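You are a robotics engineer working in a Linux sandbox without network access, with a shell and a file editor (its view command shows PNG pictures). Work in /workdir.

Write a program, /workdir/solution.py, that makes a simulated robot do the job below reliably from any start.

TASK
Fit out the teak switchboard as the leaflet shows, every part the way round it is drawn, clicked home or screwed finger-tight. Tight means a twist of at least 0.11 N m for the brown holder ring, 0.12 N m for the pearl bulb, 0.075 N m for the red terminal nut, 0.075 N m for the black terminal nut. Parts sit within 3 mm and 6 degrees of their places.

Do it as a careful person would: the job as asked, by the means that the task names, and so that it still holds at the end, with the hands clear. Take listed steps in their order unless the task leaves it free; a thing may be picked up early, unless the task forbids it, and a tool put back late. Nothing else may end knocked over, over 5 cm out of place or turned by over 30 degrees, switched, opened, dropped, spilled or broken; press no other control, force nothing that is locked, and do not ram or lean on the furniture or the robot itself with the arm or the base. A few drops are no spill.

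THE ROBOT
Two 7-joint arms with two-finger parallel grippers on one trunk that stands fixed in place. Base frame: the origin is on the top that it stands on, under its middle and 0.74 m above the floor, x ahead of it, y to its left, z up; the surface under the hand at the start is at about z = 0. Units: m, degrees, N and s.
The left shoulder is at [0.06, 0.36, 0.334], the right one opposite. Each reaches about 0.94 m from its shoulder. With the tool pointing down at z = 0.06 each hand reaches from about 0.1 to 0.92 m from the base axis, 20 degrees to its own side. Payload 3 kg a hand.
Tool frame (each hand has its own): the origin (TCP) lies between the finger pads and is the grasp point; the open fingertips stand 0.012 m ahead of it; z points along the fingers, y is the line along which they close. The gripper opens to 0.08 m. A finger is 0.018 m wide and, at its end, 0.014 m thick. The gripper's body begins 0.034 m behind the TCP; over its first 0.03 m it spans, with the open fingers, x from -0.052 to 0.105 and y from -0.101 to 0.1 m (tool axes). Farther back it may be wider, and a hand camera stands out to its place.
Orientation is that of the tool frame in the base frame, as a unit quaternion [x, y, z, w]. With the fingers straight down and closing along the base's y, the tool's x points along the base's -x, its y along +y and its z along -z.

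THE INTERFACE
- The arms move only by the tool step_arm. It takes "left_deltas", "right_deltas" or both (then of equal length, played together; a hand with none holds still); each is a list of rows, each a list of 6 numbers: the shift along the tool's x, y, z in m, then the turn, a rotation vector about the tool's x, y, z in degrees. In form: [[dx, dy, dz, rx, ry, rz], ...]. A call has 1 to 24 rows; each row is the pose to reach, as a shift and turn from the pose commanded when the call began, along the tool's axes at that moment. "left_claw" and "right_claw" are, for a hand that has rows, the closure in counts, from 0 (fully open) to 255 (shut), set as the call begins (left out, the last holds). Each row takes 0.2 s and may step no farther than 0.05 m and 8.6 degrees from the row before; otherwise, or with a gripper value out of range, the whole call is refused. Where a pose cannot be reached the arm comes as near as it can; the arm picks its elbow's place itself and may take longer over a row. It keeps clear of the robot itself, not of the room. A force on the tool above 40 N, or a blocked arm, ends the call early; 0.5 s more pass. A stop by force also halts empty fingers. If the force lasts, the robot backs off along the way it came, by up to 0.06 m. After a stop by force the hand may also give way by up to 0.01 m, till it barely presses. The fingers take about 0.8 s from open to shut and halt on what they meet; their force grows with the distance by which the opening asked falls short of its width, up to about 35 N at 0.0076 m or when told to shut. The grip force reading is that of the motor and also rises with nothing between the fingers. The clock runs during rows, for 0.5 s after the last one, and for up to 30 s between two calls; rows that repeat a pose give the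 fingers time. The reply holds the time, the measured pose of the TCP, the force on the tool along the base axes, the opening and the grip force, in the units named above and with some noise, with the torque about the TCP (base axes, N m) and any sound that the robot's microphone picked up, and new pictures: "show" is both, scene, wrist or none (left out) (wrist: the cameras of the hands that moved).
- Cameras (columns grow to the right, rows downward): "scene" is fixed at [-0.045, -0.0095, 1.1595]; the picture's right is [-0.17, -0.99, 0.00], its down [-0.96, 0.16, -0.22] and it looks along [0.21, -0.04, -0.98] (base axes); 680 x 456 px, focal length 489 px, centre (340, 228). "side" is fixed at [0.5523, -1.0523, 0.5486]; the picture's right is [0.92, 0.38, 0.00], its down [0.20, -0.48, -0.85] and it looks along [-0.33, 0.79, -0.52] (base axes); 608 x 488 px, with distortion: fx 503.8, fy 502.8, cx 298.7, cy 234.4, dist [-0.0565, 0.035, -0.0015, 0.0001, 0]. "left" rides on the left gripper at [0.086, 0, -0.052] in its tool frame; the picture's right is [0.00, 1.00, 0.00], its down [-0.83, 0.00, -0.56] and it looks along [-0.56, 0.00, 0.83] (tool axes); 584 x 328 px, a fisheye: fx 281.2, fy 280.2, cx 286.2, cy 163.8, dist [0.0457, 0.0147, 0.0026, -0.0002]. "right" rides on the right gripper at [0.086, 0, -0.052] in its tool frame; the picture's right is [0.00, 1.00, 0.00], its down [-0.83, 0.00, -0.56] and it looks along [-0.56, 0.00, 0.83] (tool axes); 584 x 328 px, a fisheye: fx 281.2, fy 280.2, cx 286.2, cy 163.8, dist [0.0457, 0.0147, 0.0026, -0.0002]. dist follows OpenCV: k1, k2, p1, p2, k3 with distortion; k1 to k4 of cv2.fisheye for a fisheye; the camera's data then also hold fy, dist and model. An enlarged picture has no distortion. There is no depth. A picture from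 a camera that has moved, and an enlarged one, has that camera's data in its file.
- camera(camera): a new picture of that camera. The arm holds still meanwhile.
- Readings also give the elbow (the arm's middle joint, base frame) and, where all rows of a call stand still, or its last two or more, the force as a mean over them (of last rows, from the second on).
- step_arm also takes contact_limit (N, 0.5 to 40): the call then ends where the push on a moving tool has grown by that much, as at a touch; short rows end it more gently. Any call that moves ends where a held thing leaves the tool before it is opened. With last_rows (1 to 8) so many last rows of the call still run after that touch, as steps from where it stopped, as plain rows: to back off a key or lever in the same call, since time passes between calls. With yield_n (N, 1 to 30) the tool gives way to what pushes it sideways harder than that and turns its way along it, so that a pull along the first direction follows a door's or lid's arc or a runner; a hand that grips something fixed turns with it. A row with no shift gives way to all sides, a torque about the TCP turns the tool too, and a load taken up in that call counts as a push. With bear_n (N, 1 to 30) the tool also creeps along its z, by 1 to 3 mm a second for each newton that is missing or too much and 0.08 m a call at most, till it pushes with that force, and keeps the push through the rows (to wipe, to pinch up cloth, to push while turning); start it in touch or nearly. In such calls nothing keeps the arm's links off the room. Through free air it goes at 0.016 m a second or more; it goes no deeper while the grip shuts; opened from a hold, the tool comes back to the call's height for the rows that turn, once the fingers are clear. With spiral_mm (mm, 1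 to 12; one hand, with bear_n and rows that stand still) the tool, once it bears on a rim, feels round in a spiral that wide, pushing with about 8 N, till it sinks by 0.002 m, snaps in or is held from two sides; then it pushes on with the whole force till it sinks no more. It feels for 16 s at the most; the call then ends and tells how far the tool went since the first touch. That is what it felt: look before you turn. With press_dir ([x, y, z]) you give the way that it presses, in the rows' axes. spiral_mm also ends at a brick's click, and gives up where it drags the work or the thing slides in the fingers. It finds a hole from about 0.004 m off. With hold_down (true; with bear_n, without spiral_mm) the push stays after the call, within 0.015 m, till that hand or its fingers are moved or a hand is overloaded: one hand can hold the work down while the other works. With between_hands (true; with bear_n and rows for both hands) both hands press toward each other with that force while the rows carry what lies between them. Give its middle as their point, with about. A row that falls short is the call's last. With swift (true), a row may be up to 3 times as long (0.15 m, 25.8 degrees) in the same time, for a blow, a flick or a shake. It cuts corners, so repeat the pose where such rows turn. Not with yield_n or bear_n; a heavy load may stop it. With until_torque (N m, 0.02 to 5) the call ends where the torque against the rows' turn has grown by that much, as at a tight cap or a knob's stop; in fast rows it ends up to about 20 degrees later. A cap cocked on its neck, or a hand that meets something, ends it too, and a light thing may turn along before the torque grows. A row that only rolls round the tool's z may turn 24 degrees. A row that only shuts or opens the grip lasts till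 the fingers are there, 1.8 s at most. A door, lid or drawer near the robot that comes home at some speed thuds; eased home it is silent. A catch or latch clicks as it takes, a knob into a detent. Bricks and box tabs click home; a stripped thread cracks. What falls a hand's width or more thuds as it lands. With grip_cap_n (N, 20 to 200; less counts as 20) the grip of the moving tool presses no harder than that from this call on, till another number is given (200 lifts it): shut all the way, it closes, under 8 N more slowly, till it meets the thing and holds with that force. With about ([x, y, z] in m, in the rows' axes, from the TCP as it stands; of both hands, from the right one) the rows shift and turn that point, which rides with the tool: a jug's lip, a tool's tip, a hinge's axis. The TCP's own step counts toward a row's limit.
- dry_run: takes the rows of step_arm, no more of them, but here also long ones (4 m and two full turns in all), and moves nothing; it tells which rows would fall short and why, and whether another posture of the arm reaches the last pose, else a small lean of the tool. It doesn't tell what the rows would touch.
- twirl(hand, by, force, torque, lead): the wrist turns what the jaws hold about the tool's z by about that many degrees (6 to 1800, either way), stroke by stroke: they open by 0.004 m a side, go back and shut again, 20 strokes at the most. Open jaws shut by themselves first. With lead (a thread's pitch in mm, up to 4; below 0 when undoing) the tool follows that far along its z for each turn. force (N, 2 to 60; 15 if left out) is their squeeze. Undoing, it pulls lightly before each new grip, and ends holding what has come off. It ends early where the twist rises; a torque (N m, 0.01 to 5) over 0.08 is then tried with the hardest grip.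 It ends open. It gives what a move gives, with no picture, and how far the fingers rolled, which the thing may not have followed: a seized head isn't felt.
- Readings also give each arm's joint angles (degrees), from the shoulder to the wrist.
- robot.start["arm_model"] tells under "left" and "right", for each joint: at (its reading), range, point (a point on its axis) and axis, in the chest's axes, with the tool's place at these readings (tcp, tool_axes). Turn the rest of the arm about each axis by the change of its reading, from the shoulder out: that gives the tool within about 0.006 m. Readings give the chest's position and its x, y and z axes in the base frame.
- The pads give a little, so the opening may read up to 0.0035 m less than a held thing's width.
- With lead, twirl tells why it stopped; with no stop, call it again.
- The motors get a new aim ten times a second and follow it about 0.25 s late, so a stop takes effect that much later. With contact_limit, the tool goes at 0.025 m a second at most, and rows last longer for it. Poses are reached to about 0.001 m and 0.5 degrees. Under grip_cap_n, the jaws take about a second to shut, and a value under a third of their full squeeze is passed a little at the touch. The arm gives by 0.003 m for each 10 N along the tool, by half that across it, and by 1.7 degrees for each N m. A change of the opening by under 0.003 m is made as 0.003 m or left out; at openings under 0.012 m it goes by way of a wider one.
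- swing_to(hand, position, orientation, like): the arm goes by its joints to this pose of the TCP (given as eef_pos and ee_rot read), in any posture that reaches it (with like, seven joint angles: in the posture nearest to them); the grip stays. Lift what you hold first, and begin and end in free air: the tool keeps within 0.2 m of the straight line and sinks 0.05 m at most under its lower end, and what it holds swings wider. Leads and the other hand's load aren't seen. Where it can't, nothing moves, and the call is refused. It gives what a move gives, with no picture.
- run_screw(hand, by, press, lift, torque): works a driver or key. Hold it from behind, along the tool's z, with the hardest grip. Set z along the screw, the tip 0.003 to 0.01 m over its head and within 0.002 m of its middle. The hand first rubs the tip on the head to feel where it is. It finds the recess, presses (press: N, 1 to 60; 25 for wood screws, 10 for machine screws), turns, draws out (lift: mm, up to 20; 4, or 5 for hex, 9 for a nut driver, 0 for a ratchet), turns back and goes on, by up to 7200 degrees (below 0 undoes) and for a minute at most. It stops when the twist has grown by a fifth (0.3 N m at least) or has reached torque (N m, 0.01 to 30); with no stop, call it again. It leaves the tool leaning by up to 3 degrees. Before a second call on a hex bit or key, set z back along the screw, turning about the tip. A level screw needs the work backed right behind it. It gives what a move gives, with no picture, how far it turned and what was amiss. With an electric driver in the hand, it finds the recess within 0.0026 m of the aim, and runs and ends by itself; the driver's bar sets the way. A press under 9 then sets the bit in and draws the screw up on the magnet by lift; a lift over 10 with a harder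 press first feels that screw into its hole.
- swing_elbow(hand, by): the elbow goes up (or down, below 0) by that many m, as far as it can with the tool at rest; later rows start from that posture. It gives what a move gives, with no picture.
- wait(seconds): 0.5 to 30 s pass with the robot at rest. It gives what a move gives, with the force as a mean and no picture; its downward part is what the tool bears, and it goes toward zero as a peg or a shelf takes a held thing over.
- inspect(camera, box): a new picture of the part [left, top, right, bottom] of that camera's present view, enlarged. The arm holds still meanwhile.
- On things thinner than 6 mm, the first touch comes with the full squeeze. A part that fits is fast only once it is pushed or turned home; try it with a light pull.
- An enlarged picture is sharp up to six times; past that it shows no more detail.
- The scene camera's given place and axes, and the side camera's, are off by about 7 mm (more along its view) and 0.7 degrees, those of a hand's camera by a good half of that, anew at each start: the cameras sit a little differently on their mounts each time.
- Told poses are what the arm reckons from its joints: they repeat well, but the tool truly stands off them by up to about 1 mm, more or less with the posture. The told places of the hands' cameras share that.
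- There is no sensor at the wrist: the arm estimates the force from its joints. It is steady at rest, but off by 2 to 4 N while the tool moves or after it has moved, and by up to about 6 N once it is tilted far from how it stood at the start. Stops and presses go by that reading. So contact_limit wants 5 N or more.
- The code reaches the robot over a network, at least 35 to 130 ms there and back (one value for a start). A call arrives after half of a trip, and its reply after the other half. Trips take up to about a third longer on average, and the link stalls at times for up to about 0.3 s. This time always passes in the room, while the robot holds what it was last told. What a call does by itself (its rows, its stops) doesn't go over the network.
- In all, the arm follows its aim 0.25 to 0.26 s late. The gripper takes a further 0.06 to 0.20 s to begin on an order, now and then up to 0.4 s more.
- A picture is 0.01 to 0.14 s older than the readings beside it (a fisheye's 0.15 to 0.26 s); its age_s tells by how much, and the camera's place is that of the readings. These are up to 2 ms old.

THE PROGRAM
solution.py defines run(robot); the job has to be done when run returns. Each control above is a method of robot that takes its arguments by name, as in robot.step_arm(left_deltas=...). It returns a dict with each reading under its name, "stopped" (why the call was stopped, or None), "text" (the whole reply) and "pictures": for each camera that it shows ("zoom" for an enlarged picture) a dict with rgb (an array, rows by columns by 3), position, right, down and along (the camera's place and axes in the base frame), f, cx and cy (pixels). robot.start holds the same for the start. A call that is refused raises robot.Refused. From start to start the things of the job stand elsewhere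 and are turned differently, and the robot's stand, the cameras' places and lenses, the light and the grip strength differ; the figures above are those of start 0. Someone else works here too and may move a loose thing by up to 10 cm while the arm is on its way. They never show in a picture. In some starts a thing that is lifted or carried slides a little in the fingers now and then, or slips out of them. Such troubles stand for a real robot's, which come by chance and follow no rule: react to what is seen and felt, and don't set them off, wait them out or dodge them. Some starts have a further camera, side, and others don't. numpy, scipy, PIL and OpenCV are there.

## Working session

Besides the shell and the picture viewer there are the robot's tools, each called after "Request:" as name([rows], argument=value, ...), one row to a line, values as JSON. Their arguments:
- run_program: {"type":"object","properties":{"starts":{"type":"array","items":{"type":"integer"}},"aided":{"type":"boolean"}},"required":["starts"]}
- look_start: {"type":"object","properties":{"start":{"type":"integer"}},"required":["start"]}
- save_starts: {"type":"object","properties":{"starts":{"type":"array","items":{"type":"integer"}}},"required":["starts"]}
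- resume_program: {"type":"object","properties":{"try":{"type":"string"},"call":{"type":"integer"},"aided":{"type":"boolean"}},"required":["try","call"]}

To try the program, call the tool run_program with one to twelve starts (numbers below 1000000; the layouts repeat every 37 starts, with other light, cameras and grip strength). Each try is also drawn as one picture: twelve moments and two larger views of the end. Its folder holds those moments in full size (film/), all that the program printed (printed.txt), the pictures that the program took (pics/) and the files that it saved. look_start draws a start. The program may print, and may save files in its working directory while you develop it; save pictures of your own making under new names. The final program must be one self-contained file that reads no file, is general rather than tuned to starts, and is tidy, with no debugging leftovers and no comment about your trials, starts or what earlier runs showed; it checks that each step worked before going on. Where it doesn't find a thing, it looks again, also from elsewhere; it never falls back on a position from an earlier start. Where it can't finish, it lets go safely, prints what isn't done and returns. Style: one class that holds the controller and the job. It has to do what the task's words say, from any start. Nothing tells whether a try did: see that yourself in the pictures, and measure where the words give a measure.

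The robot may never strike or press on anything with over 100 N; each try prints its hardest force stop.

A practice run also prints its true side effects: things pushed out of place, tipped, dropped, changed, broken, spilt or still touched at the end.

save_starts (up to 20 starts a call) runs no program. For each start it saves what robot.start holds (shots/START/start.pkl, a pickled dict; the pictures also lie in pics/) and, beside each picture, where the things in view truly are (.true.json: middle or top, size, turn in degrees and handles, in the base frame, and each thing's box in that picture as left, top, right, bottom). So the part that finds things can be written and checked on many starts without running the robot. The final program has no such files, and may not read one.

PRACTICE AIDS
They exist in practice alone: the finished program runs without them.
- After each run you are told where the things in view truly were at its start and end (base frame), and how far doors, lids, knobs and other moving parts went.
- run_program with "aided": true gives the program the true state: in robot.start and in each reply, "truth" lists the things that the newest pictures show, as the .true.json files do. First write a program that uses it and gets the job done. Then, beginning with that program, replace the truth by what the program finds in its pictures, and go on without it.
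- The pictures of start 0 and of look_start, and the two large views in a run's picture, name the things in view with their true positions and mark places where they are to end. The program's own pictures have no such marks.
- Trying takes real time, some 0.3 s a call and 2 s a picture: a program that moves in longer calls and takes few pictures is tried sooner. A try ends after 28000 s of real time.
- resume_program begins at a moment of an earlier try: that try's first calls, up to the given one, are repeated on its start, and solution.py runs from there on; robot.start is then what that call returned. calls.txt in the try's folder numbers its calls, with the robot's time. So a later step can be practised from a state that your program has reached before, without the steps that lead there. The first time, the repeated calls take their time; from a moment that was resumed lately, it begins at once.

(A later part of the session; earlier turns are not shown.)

Request:
run_program(starts=[13,32,34,18,7,8,9,31,4,12,15,20], aided=true)

```text
start 13: the program ran to its end; ended at 1515 s after 631 calls; force stops 0; side effects: none; picture: runs/016_start13/film.png
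truly, at the start (base frame, m): red switch module middle [0.112, 0.036, 0.018], turned 116.0 degrees; white switch module middle [0.024, 0.186, 0.018], turned 139.0 degrees; green switch module middle [0.578, -0.016, 0.018], turned -135.0 degrees; speed regulator middle [0.373, -0.557, 0.022], turned -106.0 degrees; black regulator knob middle [0.419, -0.358, 0.008], turned -149.0 degrees; three-pin outlet module middle [0.286, -0.563, 0.017], turned 86.0 degrees; yellow plug-in tester middle [0.262, -0.483, 0.02], turned 16.0 degrees; orange pilot light middle [0.237, -0.108, 0.019], turned 33.0 degrees; blue pilot light middle [0.249, 0.012, 0.019], turned 136.0 degrees; porcelain fuse carrier middle [0.104, -0.054, 0.018], turned -37.0 degrees; porcelain fuse carrier middle [0.44, -0.052, 0.018], turned 59.0 degrees; brown holder ring middle [0.484, 0.244, 0.008], turned 18.0 degrees; pearl bulb middle [0.285, 0.23, 0.037], turned -68.0 degrees; red terminal nut middle [0.455, -0.544, 0.008], turned 160.0 degrees; black terminal nut middle [0.222, -0.251, 0.008], turned 0.0 degrees; grey test capacitor middle [0.334, -0.42, 0.025], turned 82.0 degrees
truly, at the end (base frame, m): red switch module middle [0.29, -0.105, 0.036], turned 89.0 degrees; white switch module middle [0.29, -0.143, 0.036], turned 90.0 degrees; green switch module middle [0.29, -0.181, 0.036], turned -90.0 degrees; speed regulator middle [0.29, -0.232, 0.04], turned -90.0 degrees; black regulator knob middle [0.29, -0.232, 0.06], turned -88.0 degrees; three-pin outlet module middle [0.29, -0.298, 0.035], turned -90.0 degrees; yellow plug-in tester middle [0.29, -0.298, 0.055], turned -90.0 degrees; orange pilot light middle [0.29, -0.039, 0.037], turned -72.0 degrees; blue pilot light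 middle [0.29, -0.072, 0.037], turned 136.0 degrees; porcelain fuse carrier middle [0.366, -0.096, 0.06], turned 90.0 degrees; porcelain fuse carrier middle [0.366, -0.052, 0.06], turned -90.0 degrees; brown holder ring middle [0.366, -0.168, 0.059], turned 49.0 degrees; pearl bulb middle [0.366, -0.168, 0.088], turned 147.0 degrees; red terminal nut middle [0.386, -0.232, 0.056], turned 163.0 degrees; black terminal nut middle [0.348, -0.232, 0.056], turned 135.0 degrees; grey test capacitor middle [0.366, -0.277, 0.067], turned -90.0 degrees
left []

start 32: the program ran to its end; ended at 1413 s after 588 calls; force stops 0; side effects: none; picture: runs/016_start32/film.png
truly, at the start (base frame, m): red switch module middle [0.066, 0.184, 0.018], turned 17.0 degrees; white switch module middle [0.336, 0.179, 0.018], turned -58.0 degrees; green switch module middle [0.584, 0.216, 0.018], turned -164.0 degrees; speed regulator middle [0.544, -0.3, 0.022], turned -177.0 degrees; black regulator knob middle [0.27, -0.493, 0.008], turned -103.0 degrees; three-pin outlet module middle [0.259, -0.198, 0.017], turned -15.0 degrees; yellow plug-in tester middle [0.44, -0.272, 0.019], turned -168.0 degrees; orange pilot light middle [0.266, 0.156, 0.019], turned -127.0 degrees; blue pilot light middle [0.293, 0.355, 0.019], turned 160.0 degrees; porcelain fuse carrier middle [0.493, -0.079, 0.018], turned 5.0 degrees; porcelain fuse carrier middle [0.431, 0.122, 0.018], turned 63.0 degrees; brown holder ring middle [0.414, 0.399, 0.008], turned 86.0 degrees; pearl bulb middle [0.497, 0.027, 0.037], turned 165.0 degrees; red terminal nut middle [0.405, -0.33, 0.008], turned -16.0 degrees; black terminal nut middle [0.482, -0.578, 0.008], turned -51.0 degrees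; grey test capacitor middle [0.283, -0.044, 0.025], turned 46.0 degrees
truly, at the end (base frame, m): red switch module middle [0.34, -0.005, 0.036], turned -90.0 degrees; white switch module middle [0.34, -0.043, 0.036], turned -90.0 degrees; green switch module middle [0.34, -0.081, 0.036], turned -90.0 degrees; speed regulator middle [0.34, -0.132, 0.04], turned -90.0 degrees; black regulator knob middle [0.34, -0.132, 0.06], turned -89.0 degrees; three-pin outlet module middle [0.34, -0.198, 0.035], turned -90.0 degrees; yellow plug-in tester middle [0.34, -0.198, 0.054], turned -90.0 degrees; orange pilot light middle [0.34, 0.061, 0.037], turned -98.0 degrees; blue pilot light middle [0.34, 0.028, 0.037], turned 127.0 degrees; porcelain fuse carrier middle [0.416, 0.048, 0.06], turned -90.0 degrees; porcelain fuse carrier middle [0.416, 0.004, 0.06], turned 90.0 degrees; brown holder ring middle [0.416, -0.068, 0.059], turned 118.0 degrees; pearl bulb middle [0.416, -0.068, 0.088], turned -24.0 degrees; red terminal nut middle [0.436, -0.132, 0.056], turned 76.0 degrees; black terminal nut middle [0.398, -0.132, 0.056], turned 69.0 degrees; grey test capacitor middle [0.416, -0.177, 0.067], turned 91.0 degrees
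left []

start 34: the program ran to its end; ended at 1403 s after 604 calls; force stops 1, the hardest at 40 N; side effects: none; picture: runs/016_start34/film.png
truly, at the start (base frame, m): red switch module middle [0.364, 0.28, 0.018], turned 93.0 degrees; white switch module middle [0.623, 0.172, 0.018], turned -13.0 degrees; green switch module middle [0.529, -0.062, 0.018], turned -53.0 degrees; speed regulator middle [0.188, -0.115, 0.022], turned 38.0 degrees; black regulator knob middle [0.472, -0.241, 0.008], turned -179.0 degrees; three-pin outlet module middle [0.272, -0.481, 0.017], turned 158.0 degrees; yellow plug-in tester middle [0.455, -0.326, 0.02], turned -71.0 degrees; orange pilot light middle [0.118, 0.051, 0.019], turned 175.0 degrees; blue pilot light middle [0.259, -0.099, 0.019], turned 170.0 degrees; porcelain fuse carrier middle [0.438, 0.081, 0.018], turned -106.0 degrees; porcelain fuse carrier middle [0.521, 0.017, 0.018], turned 20.0 degrees; brown holder ring middle [0.217, 0.189, 0.008], turned 160.0 degrees; pearl bulb middle [0.346, 0.182, 0.037], turned 38.0 degrees; red terminal nut middle [0.648, -0.378, 0.008], turned -79.0 degrees; black terminal nut middle [0.256, -0.203, 0.008], turned 179.0 degrees; grey test capacitor middle [0.309, -0.322, 0.025], turned -167.0 degrees
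truly, at the end (base frame, m): red switch module middle [0.34, -0.055, 0.036], turned 90.0 degrees; white switch module middle [0.34, -0.093, 0.036], turned -90.0 degrees; green switch module middle [0.34, -0.131, 0.036], turned -90.0 degrees; speed regulator middle [0.34, -0.182, 0.04], turned -90.0 degrees; black regulator knob middle [0.34, -0.182, 0.06], turned -91.0 degrees; three-pin outlet module middle [0.34, -0.248, 0.035], turned -90.0 degrees; yellow plug-in tester middle [0.34, -0.248, 0.053], turned -90.0 degrees; orange pilot light middle [0.34, 0.011, 0.037], turned 55.0 degrees; blue pilot light middle [0.34, -0.022, 0.037], turned -115.0 degrees; porcelain fuse carrier middle [0.416, -0.002, 0.06], turned -89.0 degrees; porcelain fuse carrier middle [0.416, -0.046, 0.06], turned -90.0 degrees; brown holder ring middle [0.416, -0.118, 0.059], turned -151.0 degrees; pearl bulb middle [0.416, -0.118, 0.088], turned -76.0 degrees; red terminal nut middle [0.436, -0.182, 0.056], turned -18.0 degrees; black terminal nut middle [0.398, -0.182, 0.056], turned -43.0 degrees; grey test capacitor middle [0.416, -0.227, 0.067], turned -91.0 degrees
left []

start 18: the program ran to its end; ended at 535 s after 289 calls; force stops 0; side effects: none; picture: runs/016_start18/film.png
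truly, at the start (base frame, m): red switch module middle [0.137, -0.135, 0.018], turned 90.0 degrees; white switch module middle [0.207, 0.207, 0.018], turned 154.0 degrees; green switch module middle [0.266, -0.224, 0.018], turned 76.0 degrees; speed regulator middle [0.496, -0.199, 0.022], turned 66.0 degrees; black regulator knob middle [0.164, -0.405, 0.008], turned -153.0 degrees; three-pin outlet module middle [0.261, -0.469, 0.017], turned -13.0 degrees; yellow plug-in tester middle [0.268, -0.602, 0.02], turned 5.0 degrees; orange pilot light middle [0.282, -0.14, 0.019], turned 72.0 degrees; blue pilot light middle [0.262, -0.078, 0.019], turned -37.0 degrees; porcelain fuse carrier middle [0.135, 0.209, 0.018], turned -2.0 degrees; porcelain fuse carrier middle [0.498, -0.118, 0.018], turned 119.0 degrees; brown holder ring middle [0.229, 0.112, 0.008], turned 48.0 degrees; pearl bulb middle [0.614, 0.143, 0.037], turned 171.0 degrees; red terminal nut middle [0.438, -0.455, 0.008], turned -24.0 degrees; black terminal nut middle [0.159, -0.273, 0.008], turned -159.0 degrees; grey test capacitor middle [0.501, -0.491, 0.025], turned 92.0 degrees
truly, at the end (base frame, m): red switch module middle [0.34, -0.055, 0.036], turned 90.0 degrees; white switch module middle [0.34, -0.093, 0.036], turned 90.0 degrees; green switch module middle [0.34, -0.131, 0.036], turned -90.0 degrees; speed regulator middle [0.34, -0.182, 0.04], turned -90.0 degrees; black regulator knob middle [0.164, -0.405, 0.008], turned -153.0 degrees; three-pin outlet module middle [0.49, -0.604, 0.022], turned -30.0 degrees; yellow plug-in tester middle [0.268, -0.602, 0.02], turned 5.0 degrees; orange pilot light middle [0.282, -0.14, 0.019], turned 72.0 degrees; blue pilot light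 middle [0.262, -0.078, 0.019], turned -37.0 degrees; porcelain fuse carrier middle [0.135, 0.209, 0.018], turned -2.0 degrees; porcelain fuse carrier middle [0.498, -0.118, 0.018], turned 119.0 degrees; brown holder ring middle [0.229, 0.112, 0.008], turned 48.0 degrees; pearl bulb middle [0.614, 0.143, 0.037], turned 171.0 degrees; red terminal nut middle [0.438, -0.455, 0.008], turned -24.0 degrees; black terminal nut middle [0.159, -0.273, 0.008], turned -159.0 degrees; grey test capacitor middle [0.501, -0.491, 0.025], turned 92.0 degrees
left ['outlet', 'fuse carrier', 'fuse carrier', 'orange pilot light', 'blue pilot light', 'red nut', 'black nut', 'grey capacitor', 'blue capacitor', 'tester', 'knob', 'holder ring', 'bulb']

start 7: the program ran to its end; ended at 1312 s after 530 calls; force stops 0; side effects: none; picture: runs/016_start7/film.png
truly, at the start (base frame, m): red switch module middle [0.377, 0.238, 0.018], turned 7.0 degrees; white switch module middle [0.274, 0.07, 0.018], turned -52.0 degrees; green switch module middle [0.239, 0.199, 0.018], turned 47.0 degrees; speed regulator middle [0.2, 0.022, 0.022], turned -26.0 degrees; black regulator knob middle [0.268, -0.356, 0.008], turned -157.0 degrees; three-pin outlet module middle [0.213, -0.217, 0.017], turned 59.0 degrees; yellow plug-in tester middle [0.3, -0.232, 0.02], turned -167.0 degrees; orange pilot light middle [0.519, -0.047, 0.019], turned 38.0 degrees; blue pilot light middle [0.373, 0.414, 0.019], turned 91.0 degrees; porcelain fuse carrier middle [0.07, 0.222, 0.018], turned 105.0 degrees; porcelain fuse carrier middle [0.319, 0.187, 0.018], turned 140.0 degrees; brown holder ring middle [0.478, 0.158, 0.008], turned 138.0 degrees; pearl bulb middle [0.294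, 0.412, 0.037], turned 29.0 degrees; red terminal nut middle [0.451, -0.295, 0.008], turned -34.0 degrees; black terminal nut middle [0.492, -0.186, 0.008], turned 138.0 degrees; grey test capacitor middle [0.427, -0.363, 0.025], turned 102.0 degrees
truly, at the end (base frame, m): red switch module middle [0.34, 0.045, 0.036], turned -90.0 degrees; white switch module middle [0.34, 0.007, 0.036], turned -90.0 degrees; green switch module middle [0.34, -0.031, 0.036], turned 90.0 degrees; speed regulator middle [0.34, -0.082, 0.04], turned -90.0 degrees; black regulator knob middle [0.34, -0.082, 0.06], turned -89.0 degrees; three-pin outlet module middle [0.34, -0.148, 0.035], turned -90.0 degrees; yellow plug-in tester middle [0.34, -0.148, 0.053], turned -90.0 degrees; orange pilot light middle [0.34, 0.111, 0.037], turned 143.0 degrees; blue pilot light middle [0.34, 0.078, 0.037], turned 31.0 degrees; porcelain fuse carrier middle [0.416, 0.098, 0.06], turned -90.0 degrees; porcelain fuse carrier middle [0.416, 0.054, 0.06], turned 90.0 degrees; brown holder ring middle [0.416, -0.018, 0.059], turned -144.0 degrees; pearl bulb middle [0.416, -0.018, 0.088], turned -101.0 degrees; red terminal nut middle [0.436, -0.082, 0.056], turned 70.0 degrees; black terminal nut middle [0.398, -0.082, 0.056], turned -54.0 degrees; grey test capacitor middle [0.416, -0.127, 0.067], turned 90.0 degrees
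left []

start 8: the program ran to its end; ended at 1355 s after 569 calls; force stops 1, the hardest at 40 N; side effects: none; picture: runs/016_start8/film.png
truly, at the start (base frame, m): red switch module middle [0.362, 0.22, 0.018], turned -2.0 degrees; white switch module middle [0.276, -0.091, 0.018], turned 26.0 degrees; green switch module middle [0.496, 0.016, 0.018], turned 132.0 degrees; speed regulator middle [0.169, -0.132, 0.022], turned 149.0 degrees; black regulator knob middle [0.456, -0.313, 0.008], turned -4.0 degrees; three-pin outlet module middle [0.482, -0.204, 0.017], turned 70.0 degrees; yellow plug-in tester middle [0.345, -0.262, 0.02], turned -108.0 degrees; orange pilot light middle [0.454, 0.399, 0.019], turned 106.0 degrees; blue pilot light middle [0.256, 0.086, 0.019], turned -110.0 degrees; porcelain fuse carrier middle [0.229, 0.394, 0.018], turned 120.0 degrees; porcelain fuse carrier middle [0.484, 0.14, 0.018], turned -122.0 degrees; brown holder ring middle [0.485, -0.094, 0.008], turned 143.0 degrees; pearl bulb middle [0.209, 0.218, 0.037], turned 123.0 degrees; red terminal nut middle [0.433, -0.258, 0.008], turned 22.0 degrees; black terminal nut middle [0.273, -0.286, 0.008], turned 169.0 degrees; grey test capacitor middle [0.315, -0.406, 0.025], turned -30.0 degrees
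truly, at the end (base frame, m): red switch module middle [0.34, 0.045, 0.036], turned -90.0 degrees; white switch module middle [0.34, 0.007, 0.036], turned 90.0 degrees; green switch module middle [0.34, -0.031, 0.036], turned -90.0 degrees; speed regulator middle [0.34, -0.082, 0.04], turned -90.0 degrees; black regulator knob middle [0.34, -0.082, 0.06], turned -90.0 degrees; three-pin outlet module middle [0.34, -0.148, 0.035], turned -90.0 degrees; yellow plug-in tester middle [0.34, -0.148, 0.053], turned -90.0 degrees; orange pilot light middle [0.34, 0.111, 0.037], turned 105.0 degrees; blue pilot light middle [0.34, 0.078, 0.038], turned 174.0 degrees; porcelain fuse carrier middle [0.416, 0.098, 0.06], turned -91.0 degrees; porcelain fuse carrier middle [0.416, 0.054, 0.06], turned -90.0 degrees; brown holder ring middle [0.416, -0.018, 0.059], turned -3.0 degrees; pearl bulb middle [0.416, -0.018, 0.088], turned -7.0 degrees; red terminal nut middle [0.436, -0.082, 0.056], turned 100.0 degrees; black terminal nut middle [0.398, -0.082, 0.056], turned -70.0 degrees; grey test capacitor middle [0.416, -0.127, 0.067], turned -90.0 degrees
left []

start 9: the program ran to its end; ended at 1303 s after 523 calls; force stops 2, the hardest at 40 N; side effects: none; picture: runs/016_start9/film.png
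truly, at the start (base frame, m): red switch module middle [0.276, 0.394, 0.018], turned -51.0 degrees; white switch module middle [0.269, 0.128, 0.018], turned 79.0 degrees; green switch module middle [0.368, 0.34, 0.018], turned -106.0 degrees; speed regulator middle [0.188, 0.137, 0.022], turned -151.0 degrees; black regulator knob middle [0.374, -0.37, 0.008], turned -27.0 degrees; three-pin outlet module middle [0.082, -0.141, 0.017], turned -133.0 degrees; yellow plug-in tester middle [0.455, -0.376, 0.02], turned -77.0 degrees; orange pilot light middle [0.515, 0.22, 0.019], turned 0.0 degrees; blue pilot light middle [0.542, 0.378, 0.019], turned 52.0 degrees; porcelain fuse carrier middle [0.471, 0.48, 0.018], turned -155.0 degrees; porcelain fuse carrier middle [0.344, 0.541, 0.018], turned -173.0 degrees; brown holder ring middle [0.07, 0.219, 0.008], turned 6.0 degrees; pearl bulb middle [0.457, 0.3, 0.037], turned 78.0 degrees; red terminal nut middle [0.248, -0.059, 0.008], turned 115.0 degrees; black terminal nut middle [0.277, 0.061, 0.008], turned 29.0 degrees; grey test capacitor middle [0.323, -0.144, 0.025], turned -29.0 degrees
truly, at the end (base frame, m): red switch module middle [0.34, 0.145, 0.036], turned -90.0 degrees; white switch module middle [0.34, 0.107, 0.036], turned 90.0 degrees; green switch module middle [0.34, 0.069, 0.036], turned -90.0 degrees; speed regulator middle [0.34, 0.018, 0.04], turned -90.0 degrees; black regulator knob middle [0.34, 0.018, 0.06], turned -90.0 degrees; three-pin outlet module middle [0.34, -0.048, 0.035], turned -90.0 degrees; yellow plug-in tester middle [0.34, -0.048, 0.053], turned -90.0 degrees; orange pilot light middle [0.34, 0.211, 0.038], turned 151.0 degrees; blue pilot light middle [0.34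, 0.178, 0.038], turned -24.0 degrees; porcelain fuse carrier middle [0.416, 0.198, 0.06], turned -90.0 degrees; porcelain fuse carrier middle [0.416, 0.154, 0.06], turned 90.0 degrees; brown holder ring middle [0.416, 0.082, 0.059], turned 67.0 degrees; pearl bulb middle [0.416, 0.082, 0.088], turned -37.0 degrees; red terminal nut middle [0.436, 0.018, 0.056], turned -92.0 degrees; black terminal nut middle [0.398, 0.018, 0.056], turned 11.0 degrees; grey test capacitor middle [0.416, -0.027, 0.067], turned 88.0 degrees
left []

start 31: the program ran to its end; ended at 1612 s after 808 calls; force stops 0; side effects: none; picture: runs/016_start31/film.png
truly, at the start (base frame, m): red switch module middle [0.203, 0.11, 0.018], turned 155.0 degrees; white switch module middle [0.226, 0.008, 0.018], turned -112.0 degrees; green switch module middle [0.484, 0.053, 0.018], turned -79.0 degrees; speed regulator middle [0.222, -0.22, 0.022], turned -40.0 degrees; black regulator knob middle [0.226, -0.115, 0.008], turned -175.0 degrees; three-pin outlet module middle [0.361, -0.431, 0.017], turned -180.0 degrees; yellow plug-in tester middle [0.497, -0.415, 0.02], turned 108.0 degrees; orange pilot light middle [0.296, 0.23, 0.019], turned 139.0 degrees; blue pilot light middle [0.39, 0.254, 0.019], turned -53.0 degrees; porcelain fuse carrier middle [0.186, 0.266, 0.018], turned -113.0 degrees; porcelain fuse carrier middle [0.27, 0.06, 0.018], turned 84.0 degrees; brown holder ring middle [0.468, 0.18, 0.008], turned 98.0 degrees; pearl bulb middle [0.29, 0.388, 0.037], turned 89.0 degrees; red terminal nut middle [0.201, -0.38, 0.008], turned -89.0 degrees; black terminal nut middle [0.286, -0.238, 0.008], turned -171.0 degrees; grey test capacitor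 middle [0.284, -0.147, 0.025], turned 106.0 degrees
truly, at the end (base frame, m): red switch module middle [0.34, 0.045, 0.036], turned 90.0 degrees; white switch module middle [0.34, 0.007, 0.036], turned -90.0 degrees; green switch module middle [0.34, -0.031, 0.036], turned 90.0 degrees; speed regulator middle [0.34, -0.082, 0.04], turned -90.0 degrees; black regulator knob middle [0.34, -0.082, 0.06], turned -90.0 degrees; three-pin outlet module middle [0.34, -0.148, 0.035], turned -90.0 degrees; yellow plug-in tester middle [0.34, -0.148, 0.053], turned -90.0 degrees; orange pilot light middle [0.34, 0.111, 0.037], turned 168.0 degrees; blue pilot light middle [0.34, 0.078, 0.037], turned -83.0 degrees; porcelain fuse carrier middle [0.416, 0.054, 0.06], turned -90.0 degrees; porcelain fuse carrier middle [0.416, 0.098, 0.06], turned -90.0 degrees; brown holder ring middle [0.416, -0.018, 0.059], turned 68.0 degrees; pearl bulb middle [0.416, -0.018, 0.088], turned -132.0 degrees; red terminal nut middle [0.436, -0.082, 0.056], turned 68.0 degrees; black terminal nut middle [0.398, -0.082, 0.056], turned -81.0 degrees; grey test capacitor middle [0.416, -0.127, 0.067], turned -92.0 degrees
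left []

start 4: the program ran to its end; ended at 1248 s after 511 calls; force stops 0; side effects: none; picture: runs/016_start4/film.png
truly, at the start (base frame, m): red switch module middle [0.283, 0.315, 0.018], turned -79.0 degrees; white switch module middle [0.425, 0.09, 0.018], turned 140.0 degrees; green switch module middle [0.296, 0.053, 0.018], turned 0.0 degrees; speed regulator middle [0.164, -0.554, 0.022], turned 40.0 degrees; black regulator knob middle [0.268, -0.181, 0.008], turned -29.0 degrees; three-pin outlet module middle [0.25, -0.276, 0.017], turned 80.0 degrees; yellow plug-in tester middle [0.47, -0.377, 0.02], turned -76.0 degrees; orange pilot light middle [0.509, 0.313, 0.019], turned -159.0 degrees; blue pilot light middle [0.284, 0.121, 0.019], turned 50.0 degrees; porcelain fuse carrier middle [0.097, 0.094, 0.018], turned 54.0 degrees; porcelain fuse carrier middle [0.183, -0.052, 0.018], turned 53.0 degrees; brown holder ring middle [0.544, 0.153, 0.008], turned 8.0 degrees; pearl bulb middle [0.373, 0.244, 0.037], turned 20.0 degrees; red terminal nut middle [0.535, -0.118, 0.008], turned -90.0 degrees; black terminal nut middle [0.423, -0.533, 0.008], turned 172.0 degrees; grey test capacitor middle [0.486, -0.135, 0.025], turned 25.0 degrees
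truly, at the end (base frame, m): red switch module middle [0.34, -0.055, 0.036], turned -90.0 degrees; white switch module middle [0.34, -0.093, 0.036], turned 90.0 degrees; green switch module middle [0.34, -0.131, 0.036], turned 90.0 degrees; speed regulator middle [0.34, -0.182, 0.04], turned -90.0 degrees; black regulator knob middle [0.34, -0.182, 0.06], turned -91.0 degrees; three-pin outlet module middle [0.34, -0.248, 0.035], turned -90.0 degrees; yellow plug-in tester middle [0.34, -0.248, 0.053], turned -90.0 degrees; orange pilot light middle [0.34, 0.011, 0.037], turned 156.0 degrees; blue pilot light middle [0.34, -0.022, 0.037], turned 35.0 degrees; porcelain fuse carrier middle [0.416, -0.046, 0.06], turned -90.0 degrees; porcelain fuse carrier middle [0.416, -0.002, 0.06], turned 90.0 degrees; brown holder ring middle [0.416, -0.118, 0.059], turned 57.0 degrees; pearl bulb middle [0.416, -0.118, 0.088], turned -94.0 degrees; red terminal nut middle [0.436, -0.182, 0.056], turned 45.0 degrees; black terminal nut middle [0.398, -0.182, 0.056], turned -66.0 degrees; grey test capacitor middle [0.416, -0.227, 0.067], turned 90.0 degrees
left []

start 12: the program ran to its end; ended at 1154 s after 578 calls; force stops 3, the hardest at 50 N; side effects: none; picture: runs/016_start12/film.png
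truly, at the start (base frame, m): red switch module middle [0.361, 0.286, 0.018], turned 17.0 degrees; white switch module middle [0.203, 0.208, 0.018], turned -159.0 degrees; green switch module middle [0.492, 0.108, 0.018], turned -167.0 degrees; speed regulator middle [0.173, -0.11, 0.022], turned -79.0 degrees; black regulator knob middle [0.505, -0.153, 0.008], turned -36.0 degrees; three-pin outlet module middle [0.363, -0.425, 0.017], turned 167.0 degrees; yellow plug-in tester middle [0.265, -0.254, 0.02], turned -166.0 degrees; orange pilot light middle [0.17, 0.043, 0.019], turned 132.0 degrees; blue pilot light middle [0.361, 0.226, 0.019], turned -66.0 degrees; porcelain fuse carrier middle [0.489, -0.007, 0.018], turned -30.0 degrees; porcelain fuse carrier middle [0.196, -0.02, 0.018], turned -15.0 degrees; brown holder ring middle [0.223, 0.296, 0.008], turned 168.0 degrees; pearl bulb middle [0.639, 0.225, 0.037], turned 121.0 degrees; red terminal nut middle [0.505, -0.351, 0.008], turned 65.0 degrees; black terminal nut middle [0.473, -0.231, 0.008], turned 127.0 degrees; grey test capacitor middle [0.275, -0.123, 0.025], turned 6.0 degrees
truly, at the end (base frame, m): red switch module middle [0.34, 0.045, 0.036], turned -90.0 degrees; white switch module middle [0.34, 0.007, 0.036], turned -90.0 degrees; green switch module middle [0.34, -0.031, 0.036], turned -90.0 degrees; speed regulator middle [0.34, -0.082, 0.04], turned -90.0 degrees; black regulator knob middle [0.505, -0.153, 0.008], turned -36.0 degrees; three-pin outlet module middle [0.34, -0.148, 0.035], turned -90.0 degrees; yellow plug-in tester middle [0.252, -0.251, 0.02], turned -168.0 degrees; orange pilot light middle [0.34, 0.111, 0.037], turned 147.0 degrees; blue pilot light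 middle [0.34, 0.078, 0.037], turned -96.0 degrees; porcelain fuse carrier middle [0.416, 0.098, 0.06], turned 90.0 degrees; porcelain fuse carrier middle [0.416, 0.054, 0.06], turned 90.0 degrees; brown holder ring middle [0.223, 0.296, 0.008], turned 168.0 degrees; pearl bulb middle [0.639, 0.225, 0.037], turned 121.0 degrees; red terminal nut middle [0.436, -0.082, 0.056], turned 171.0 degrees; black terminal nut middle [0.398, -0.082, 0.056], turned -51.0 degrees; grey test capacitor middle [0.416, -0.127, 0.067], turned 91.0 degrees
left ['blue capacitor', 'tester', 'knob', 'holder ring', 'bulb']

start 15: the program ran to its end; ended at 636 s after 356 calls; force stops 0; side effects: none; picture: runs/016_start15/film.png
truly, at the start (base frame, m): red switch module middle [0.52, 0.086, 0.018], turned -13.0 degrees; white switch module middle [0.174, 0.022, 0.018], turned 133.0 degrees; green switch module middle [0.243, 0.171, 0.018], turned -131.0 degrees; speed regulator middle [0.299, -0.266, 0.022], turned 68.0 degrees; black regulator knob middle [0.5, -0.12, 0.008], turned 102.0 degrees; three-pin outlet module middle [0.268, -0.496, 0.017], turned -72.0 degrees; yellow plug-in tester middle [0.403, -0.284, 0.02], turned -137.0 degrees; orange pilot light middle [0.263, 0.012, 0.019], turned 56.0 degrees; blue pilot light middle [0.46, 0.193, 0.019], turned 109.0 degrees; porcelain fuse carrier middle [0.398, 0.151, 0.018], turned -68.0 degrees; porcelain fuse carrier middle [0.494, -0.002, 0.018], turned 134.0 degrees; brown holder ring middle [0.564, 0.179, 0.008], turned 159.0 degrees; pearl bulb middle [0.369, 0.251, 0.037], turned -45.0 degrees; red terminal nut middle [0.469, -0.226, 0.008], turned -178.0 degrees; black terminal nut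 middle [0.471, -0.521, 0.008], turned -141.0 degrees; grey test capacitor middle [0.491, -0.374, 0.025], turned 82.0 degrees
truly, at the end (base frame, m): red switch module middle [0.34, -0.005, 0.036], turned -90.0 degrees; white switch module middle [0.34, -0.043, 0.036], turned 90.0 degrees; green switch module middle [0.34, -0.081, 0.036], turned -90.0 degrees; speed regulator middle [0.34, -0.132, 0.04], turned -89.0 degrees; black regulator knob middle [0.5, -0.12, 0.008], turned 102.0 degrees; three-pin outlet module middle [0.155, -0.006, 0.017], turned 37.0 degrees; yellow plug-in tester middle [0.403, -0.284, 0.02], turned -137.0 degrees; orange pilot light middle [0.263, 0.012, 0.019], turned 56.0 degrees; blue pilot light middle [0.46, 0.193, 0.019], turned 109.0 degrees; porcelain fuse carrier middle [0.398, 0.151, 0.018], turned -68.0 degrees; porcelain fuse carrier middle [0.494, -0.002, 0.018], turned 134.0 degrees; brown holder ring middle [0.564, 0.179, 0.008], turned 159.0 degrees; pearl bulb middle [0.369, 0.251, 0.037], turned -45.0 degrees; red terminal nut middle [0.469, -0.226, 0.008], turned -178.0 degrees; black terminal nut middle [0.471, -0.521, 0.008], turned -141.0 degrees; grey test capacitor middle [0.491, -0.374, 0.025], turned 82.0 degrees
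left ['outlet', 'fuse carrier', 'fuse carrier', 'orange pilot light', 'blue pilot light', 'red nut', 'black nut', 'grey capacitor', 'blue capacitor', 'tester', 'knob', 'holder ring', 'bulb']

start 20: the program ran to its end; ended at 1458 s after 604 calls; force stops 2, the hardest at 41 N; side effects: none; picture: runs/016_start20/film.png
truly, at the start (base frame, m): red switch module middle [0.288, 0.294, 0.018], turned 29.0 degrees; white switch module middle [0.254, 0.15, 0.018], turned 164.0 degrees; green switch module middle [0.152, -0.145, 0.018], turned -140.0 degrees; speed regulator middle [0.462, -0.203, 0.022], turned -14.0 degrees; black regulator knob middle [0.427, -0.364, 0.008], turned 171.0 degrees; three-pin outlet module middle [0.072, -0.136, 0.017], turned 55.0 degrees; yellow plug-in tester middle [0.264, -0.348, 0.02], turned 19.0 degrees; orange pilot light middle [0.456, 0.098, 0.019], turned 154.0 degrees; blue pilot light middle [0.088, 0.111, 0.019], turned -25.0 degrees; porcelain fuse carrier middle [0.331, 0.126, 0.018], turned -25.0 degrees; porcelain fuse carrier middle [0.157, 0.083, 0.018], turned 178.0 degrees; brown holder ring middle [0.454, -0.061, 0.008], turned 69.0 degrees; pearl bulb middle [0.413, 0.161, 0.037], turned 114.0 degrees; red terminal nut middle [0.289, -0.475, 0.008], turned -15.0 degrees; black terminal nut middle [0.342, -0.283, 0.008], turned -11.0 degrees; grey test capacitor middle [0.466, -0.279, 0.025], turned -180.0 degrees
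truly, at the end (base frame, m): red switch module middle [0.29, -0.005, 0.036], turned -90.0 degrees; white switch module middle [0.29, -0.043, 0.036], turned 90.0 degrees; green switch module middle [0.29, -0.081, 0.036], turned -90.0 degrees; speed regulator middle [0.29, -0.132, 0.041], turned -90.0 degrees; black regulator knob middle [0.29, -0.132, 0.061], turned -90.0 degrees; three-pin outlet module middle [0.29, -0.198, 0.035], turned -90.0 degrees; yellow plug-in tester middle [0.29, -0.198, 0.055], turned -90.0 degrees; orange pilot light middle [0.29, 0.061, 0.037], turned -56.0 degrees; blue pilot light middle [0.29, 0.028, 0.037], turned -174.0 degrees; porcelain fuse carrier middle [0.366, 0.048, 0.06], turned -90.0 degrees; porcelain fuse carrier middle [0.366, 0.004, 0.06], turned 90.0 degrees; brown holder ring middle [0.366, -0.068, 0.059], turned -95.0 degrees; pearl bulb middle [0.366, -0.068, 0.088], turned -25.0 degrees; red terminal nut middle [0.386, -0.132, 0.056], turned 29.0 degrees; black terminal nut middle [0.348, -0.132, 0.056], turned 53.0 degrees; grey test capacitor middle [0.366, -0.176, 0.067], turned -91.0 degrees
left []
```

```bash
cd /workdir; python dev/sum.py 016
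```

```text
== 016_start4
  401/p98 tester: NONE round rest
  508/p123 bulb: real 2344 cpu 86 MB 238
== 016_start7
  327/p74 black nut: no click
  481/p105 bulb: Setback: the right hand did not get through: it fell short.
  498/p109 bulb: NONE round rest
  501/p110 bulb: Setback: the bulb met something on its way down.
  505/p111 bulb: NONE round rest
  526/p116 bulb: real 2471 cpu 94 MB 234
== 016_start8
  159/p44 regulator: Setback: the regulator is not where it seemed to be.
  345/p90 blue pilot light: FORCE
  362/p94 red nut: no click
  566/p142 bulb: real 2482 cpu 97 MB 234
== 016_start9
  140/p40 green switch: measured err [ 2.6 -0.8 -0.4] yaw -1 tilt 0
  142/p41 green switch: measured err [ 3.  -1.  -0.4] yaw -0 tilt 0
  279/p72 orange pilot light: board [2. 0.] 0.99
  289/p73 blue pilot light: NONE round rest
  300/p76 blue pilot light: no click
  306/p77 red nut: NONE round rest
  428/p106 tester: board [ 1.8 -0.3] 0.79
  439/p107 knob: NONE round rest
  468/p113 holder ring: measured err [ 2.6  0.3 -0. ] yaw -0 tilt 0
  477/p114 holder ring: NONE round rest
  495/p119 holder ring: load err [ 2.9 -1.2 -0.1] yaw 0 tilt 0
  495/p119 holder ring: board [ 1.8 -0.2] 0.76
  498/p119 holder ring: FORCE (plain)
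  519/p123 bulb: real 2483 cpu 91 MB 240
== 016_start12
  70/p21 red switch: NONE round rest
  76/p23 red switch: held [-0.2 -0.4  3.3] 0.4 0.89
  135/p35 regulator: held [-1.   0.3  5.8] 0.7 0.93
  374/p88 blue capacitor: FORCE (plain)
  391/p91 blue capacitor: Setback: the fingers met something on their way to the blue capacitor.
  445/p104 blue capacitor: heard: thud'
  445/p104 blue capacitor: Setback: the blue capacitor slipped out of the fingers.
  512/p123 blue capacitor: Setback: the left hand did not get through: it fell short.
  566/p123 blue capacitor: Stopped: no way to go on was found.
  569/p123 blue capacitor: Setback: the left hand did not get through: it fell short.
  578/p123 blue capacitor: Not fitted: blue capacitor, tester, knob, holder ring, bulb.
  578/p123 blue capacitor: real 2357 cpu 146 MB 235
== 016_start13
  128/p35 white switch: NONE round rest
  539/p126 tester: no click
  628/p144 bulb: real 2818 cpu 97 MB 234
== 016_start15
  162/p41 regulator: no click
  201/p49 outlet: Setback: the outlet slipped out of the fingers.
  250/p65 outlet: NONE s outlet
  353/p97 outlet: Stopped: the outlet is nowhere to be seen.
  353/p97 outlet: Not fitted: outlet, fuse carrier, fuse carrier, orange pilot light, blue pilot light, red nut, black nut, grey capacitor, blue cap
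  353/p97 outlet: real 1381 cpu 179 MB 234
== 016_start18
  198/p49 outlet: Setback: the right hand did not get through: stopped in row 5 (right hand): the held thing left the tool; the commanded pose is no
  198/p49 outlet: Setback: the outlet slipped out of the fingers.
  273/p72 outlet: Setback: the outlet is not where it seemed to be.
  273/p72 outlet: Setback: the right hand has no free way.
  285/p72 outlet: Stopped: no way to go on was found.
  285/p72 outlet: Setback: the right hand has no free way.
  289/p72 outlet: Not fitted: outlet, fuse carrier, fuse carrier, orange pilot light, blue pilot light, red nut, black nut, grey capacitor, blue cap
  289/p72 outlet: real 1198 cpu 142 MB 234
== 016_start20
  143/p37 outlet: NONE red nut
  161/p42 outlet: NONE red nut,round rest
  214/p54 orange pilot light: NONE red nut
  352/p91 red nut: no click
  459/p114 tester: NONE holder ring
  471/p117 tester: no click
  481/p118 knob: NONE holder ring
  495/p121 knob: FORCE
  497/p121 knob: heard: snap'
  498/p121 knob: heard: pop'
  601/p150 bulb: real 2701 cpu 130 MB 245
== 016_start31
  111/p31 green switch: held [-0.7 -0.8  7.1] -0.1 0.93
  128/p36 green switch: held [-0.5 -0.8  5.9] -0.9 0.9
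  156/p41 regulator: no click
  163/p43 outlet: Setback: the outlet is not where it seemed to be.
  171/p44 outlet: Setback: the left hand did not get through: it fell short.
  260/p63 outlet: Setback: the right hand did not get through: stopped in row 5 (right hand): the held thing left the tool; the commanded pose is no
  359/p87 fuse carrier: Setback: the right hand did not get through: it fell short.
  407/p99 orange pilot light: held [ 2.7 -0.4  1.2] -2.7 0.83
  412/p100 orange pilot light: no click
  414/p100 orange pilot light: held [ 3.3 -0.6  0.7] -3.8 0.78
  419/p101 orange pilot light: no click
  465/p109 red nut: held [-1.7 -0.2  2.9] 2.5 0.74
  471/p111 red nut: Setback: the red nut slipped out of the fingers.
  702/p165 bulb: Setback: the right hand did not get through: it fell short.
  771/p168 bulb: Setback: the round rest is not where it seemed to be.
  779/p171 bulb: NONE round rest
  804/p176 bulb: real 2985 cpu 142 MB 234
== 016_start32
  81/p23 red switch: held [0.9 0.7 5.6] -0.6 0.98
  134/p36 green switch: held [-0.5  0.2  4.2] 0.9 0.95
  216/p53 fuse carrier: Setback: the fuse carrier slipped out of the fingers.
  317/p84 fuse carrier: load err [-0.1 -0.9  5. ] yaw -0 tilt 3
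  319/p84 fuse carrier: let go off [0.4 0.6 6.5]
  503/p125 tester: no click
  549/p134 knob: heard: snap, pop'
  584/p142 bulb: real 2672 cpu 130 MB 242
== 016_start34
  71/p21 red switch: NONE round rest
  200/p54 outlet: FORCE (plain)
  388/p99 black nut: no click
  420/p103 blue capacitor: Setback: the left hand did not get through: it fell short.
  532/p129 knob: held [-5.2  0.4  5.8] -13.5 0.83
  537/p131 knob: load err [-3.5 -2.8 -9.3] yaw 17 tilt 0
  601/p143 bulb: real 2650 cpu 100 MB 237
```

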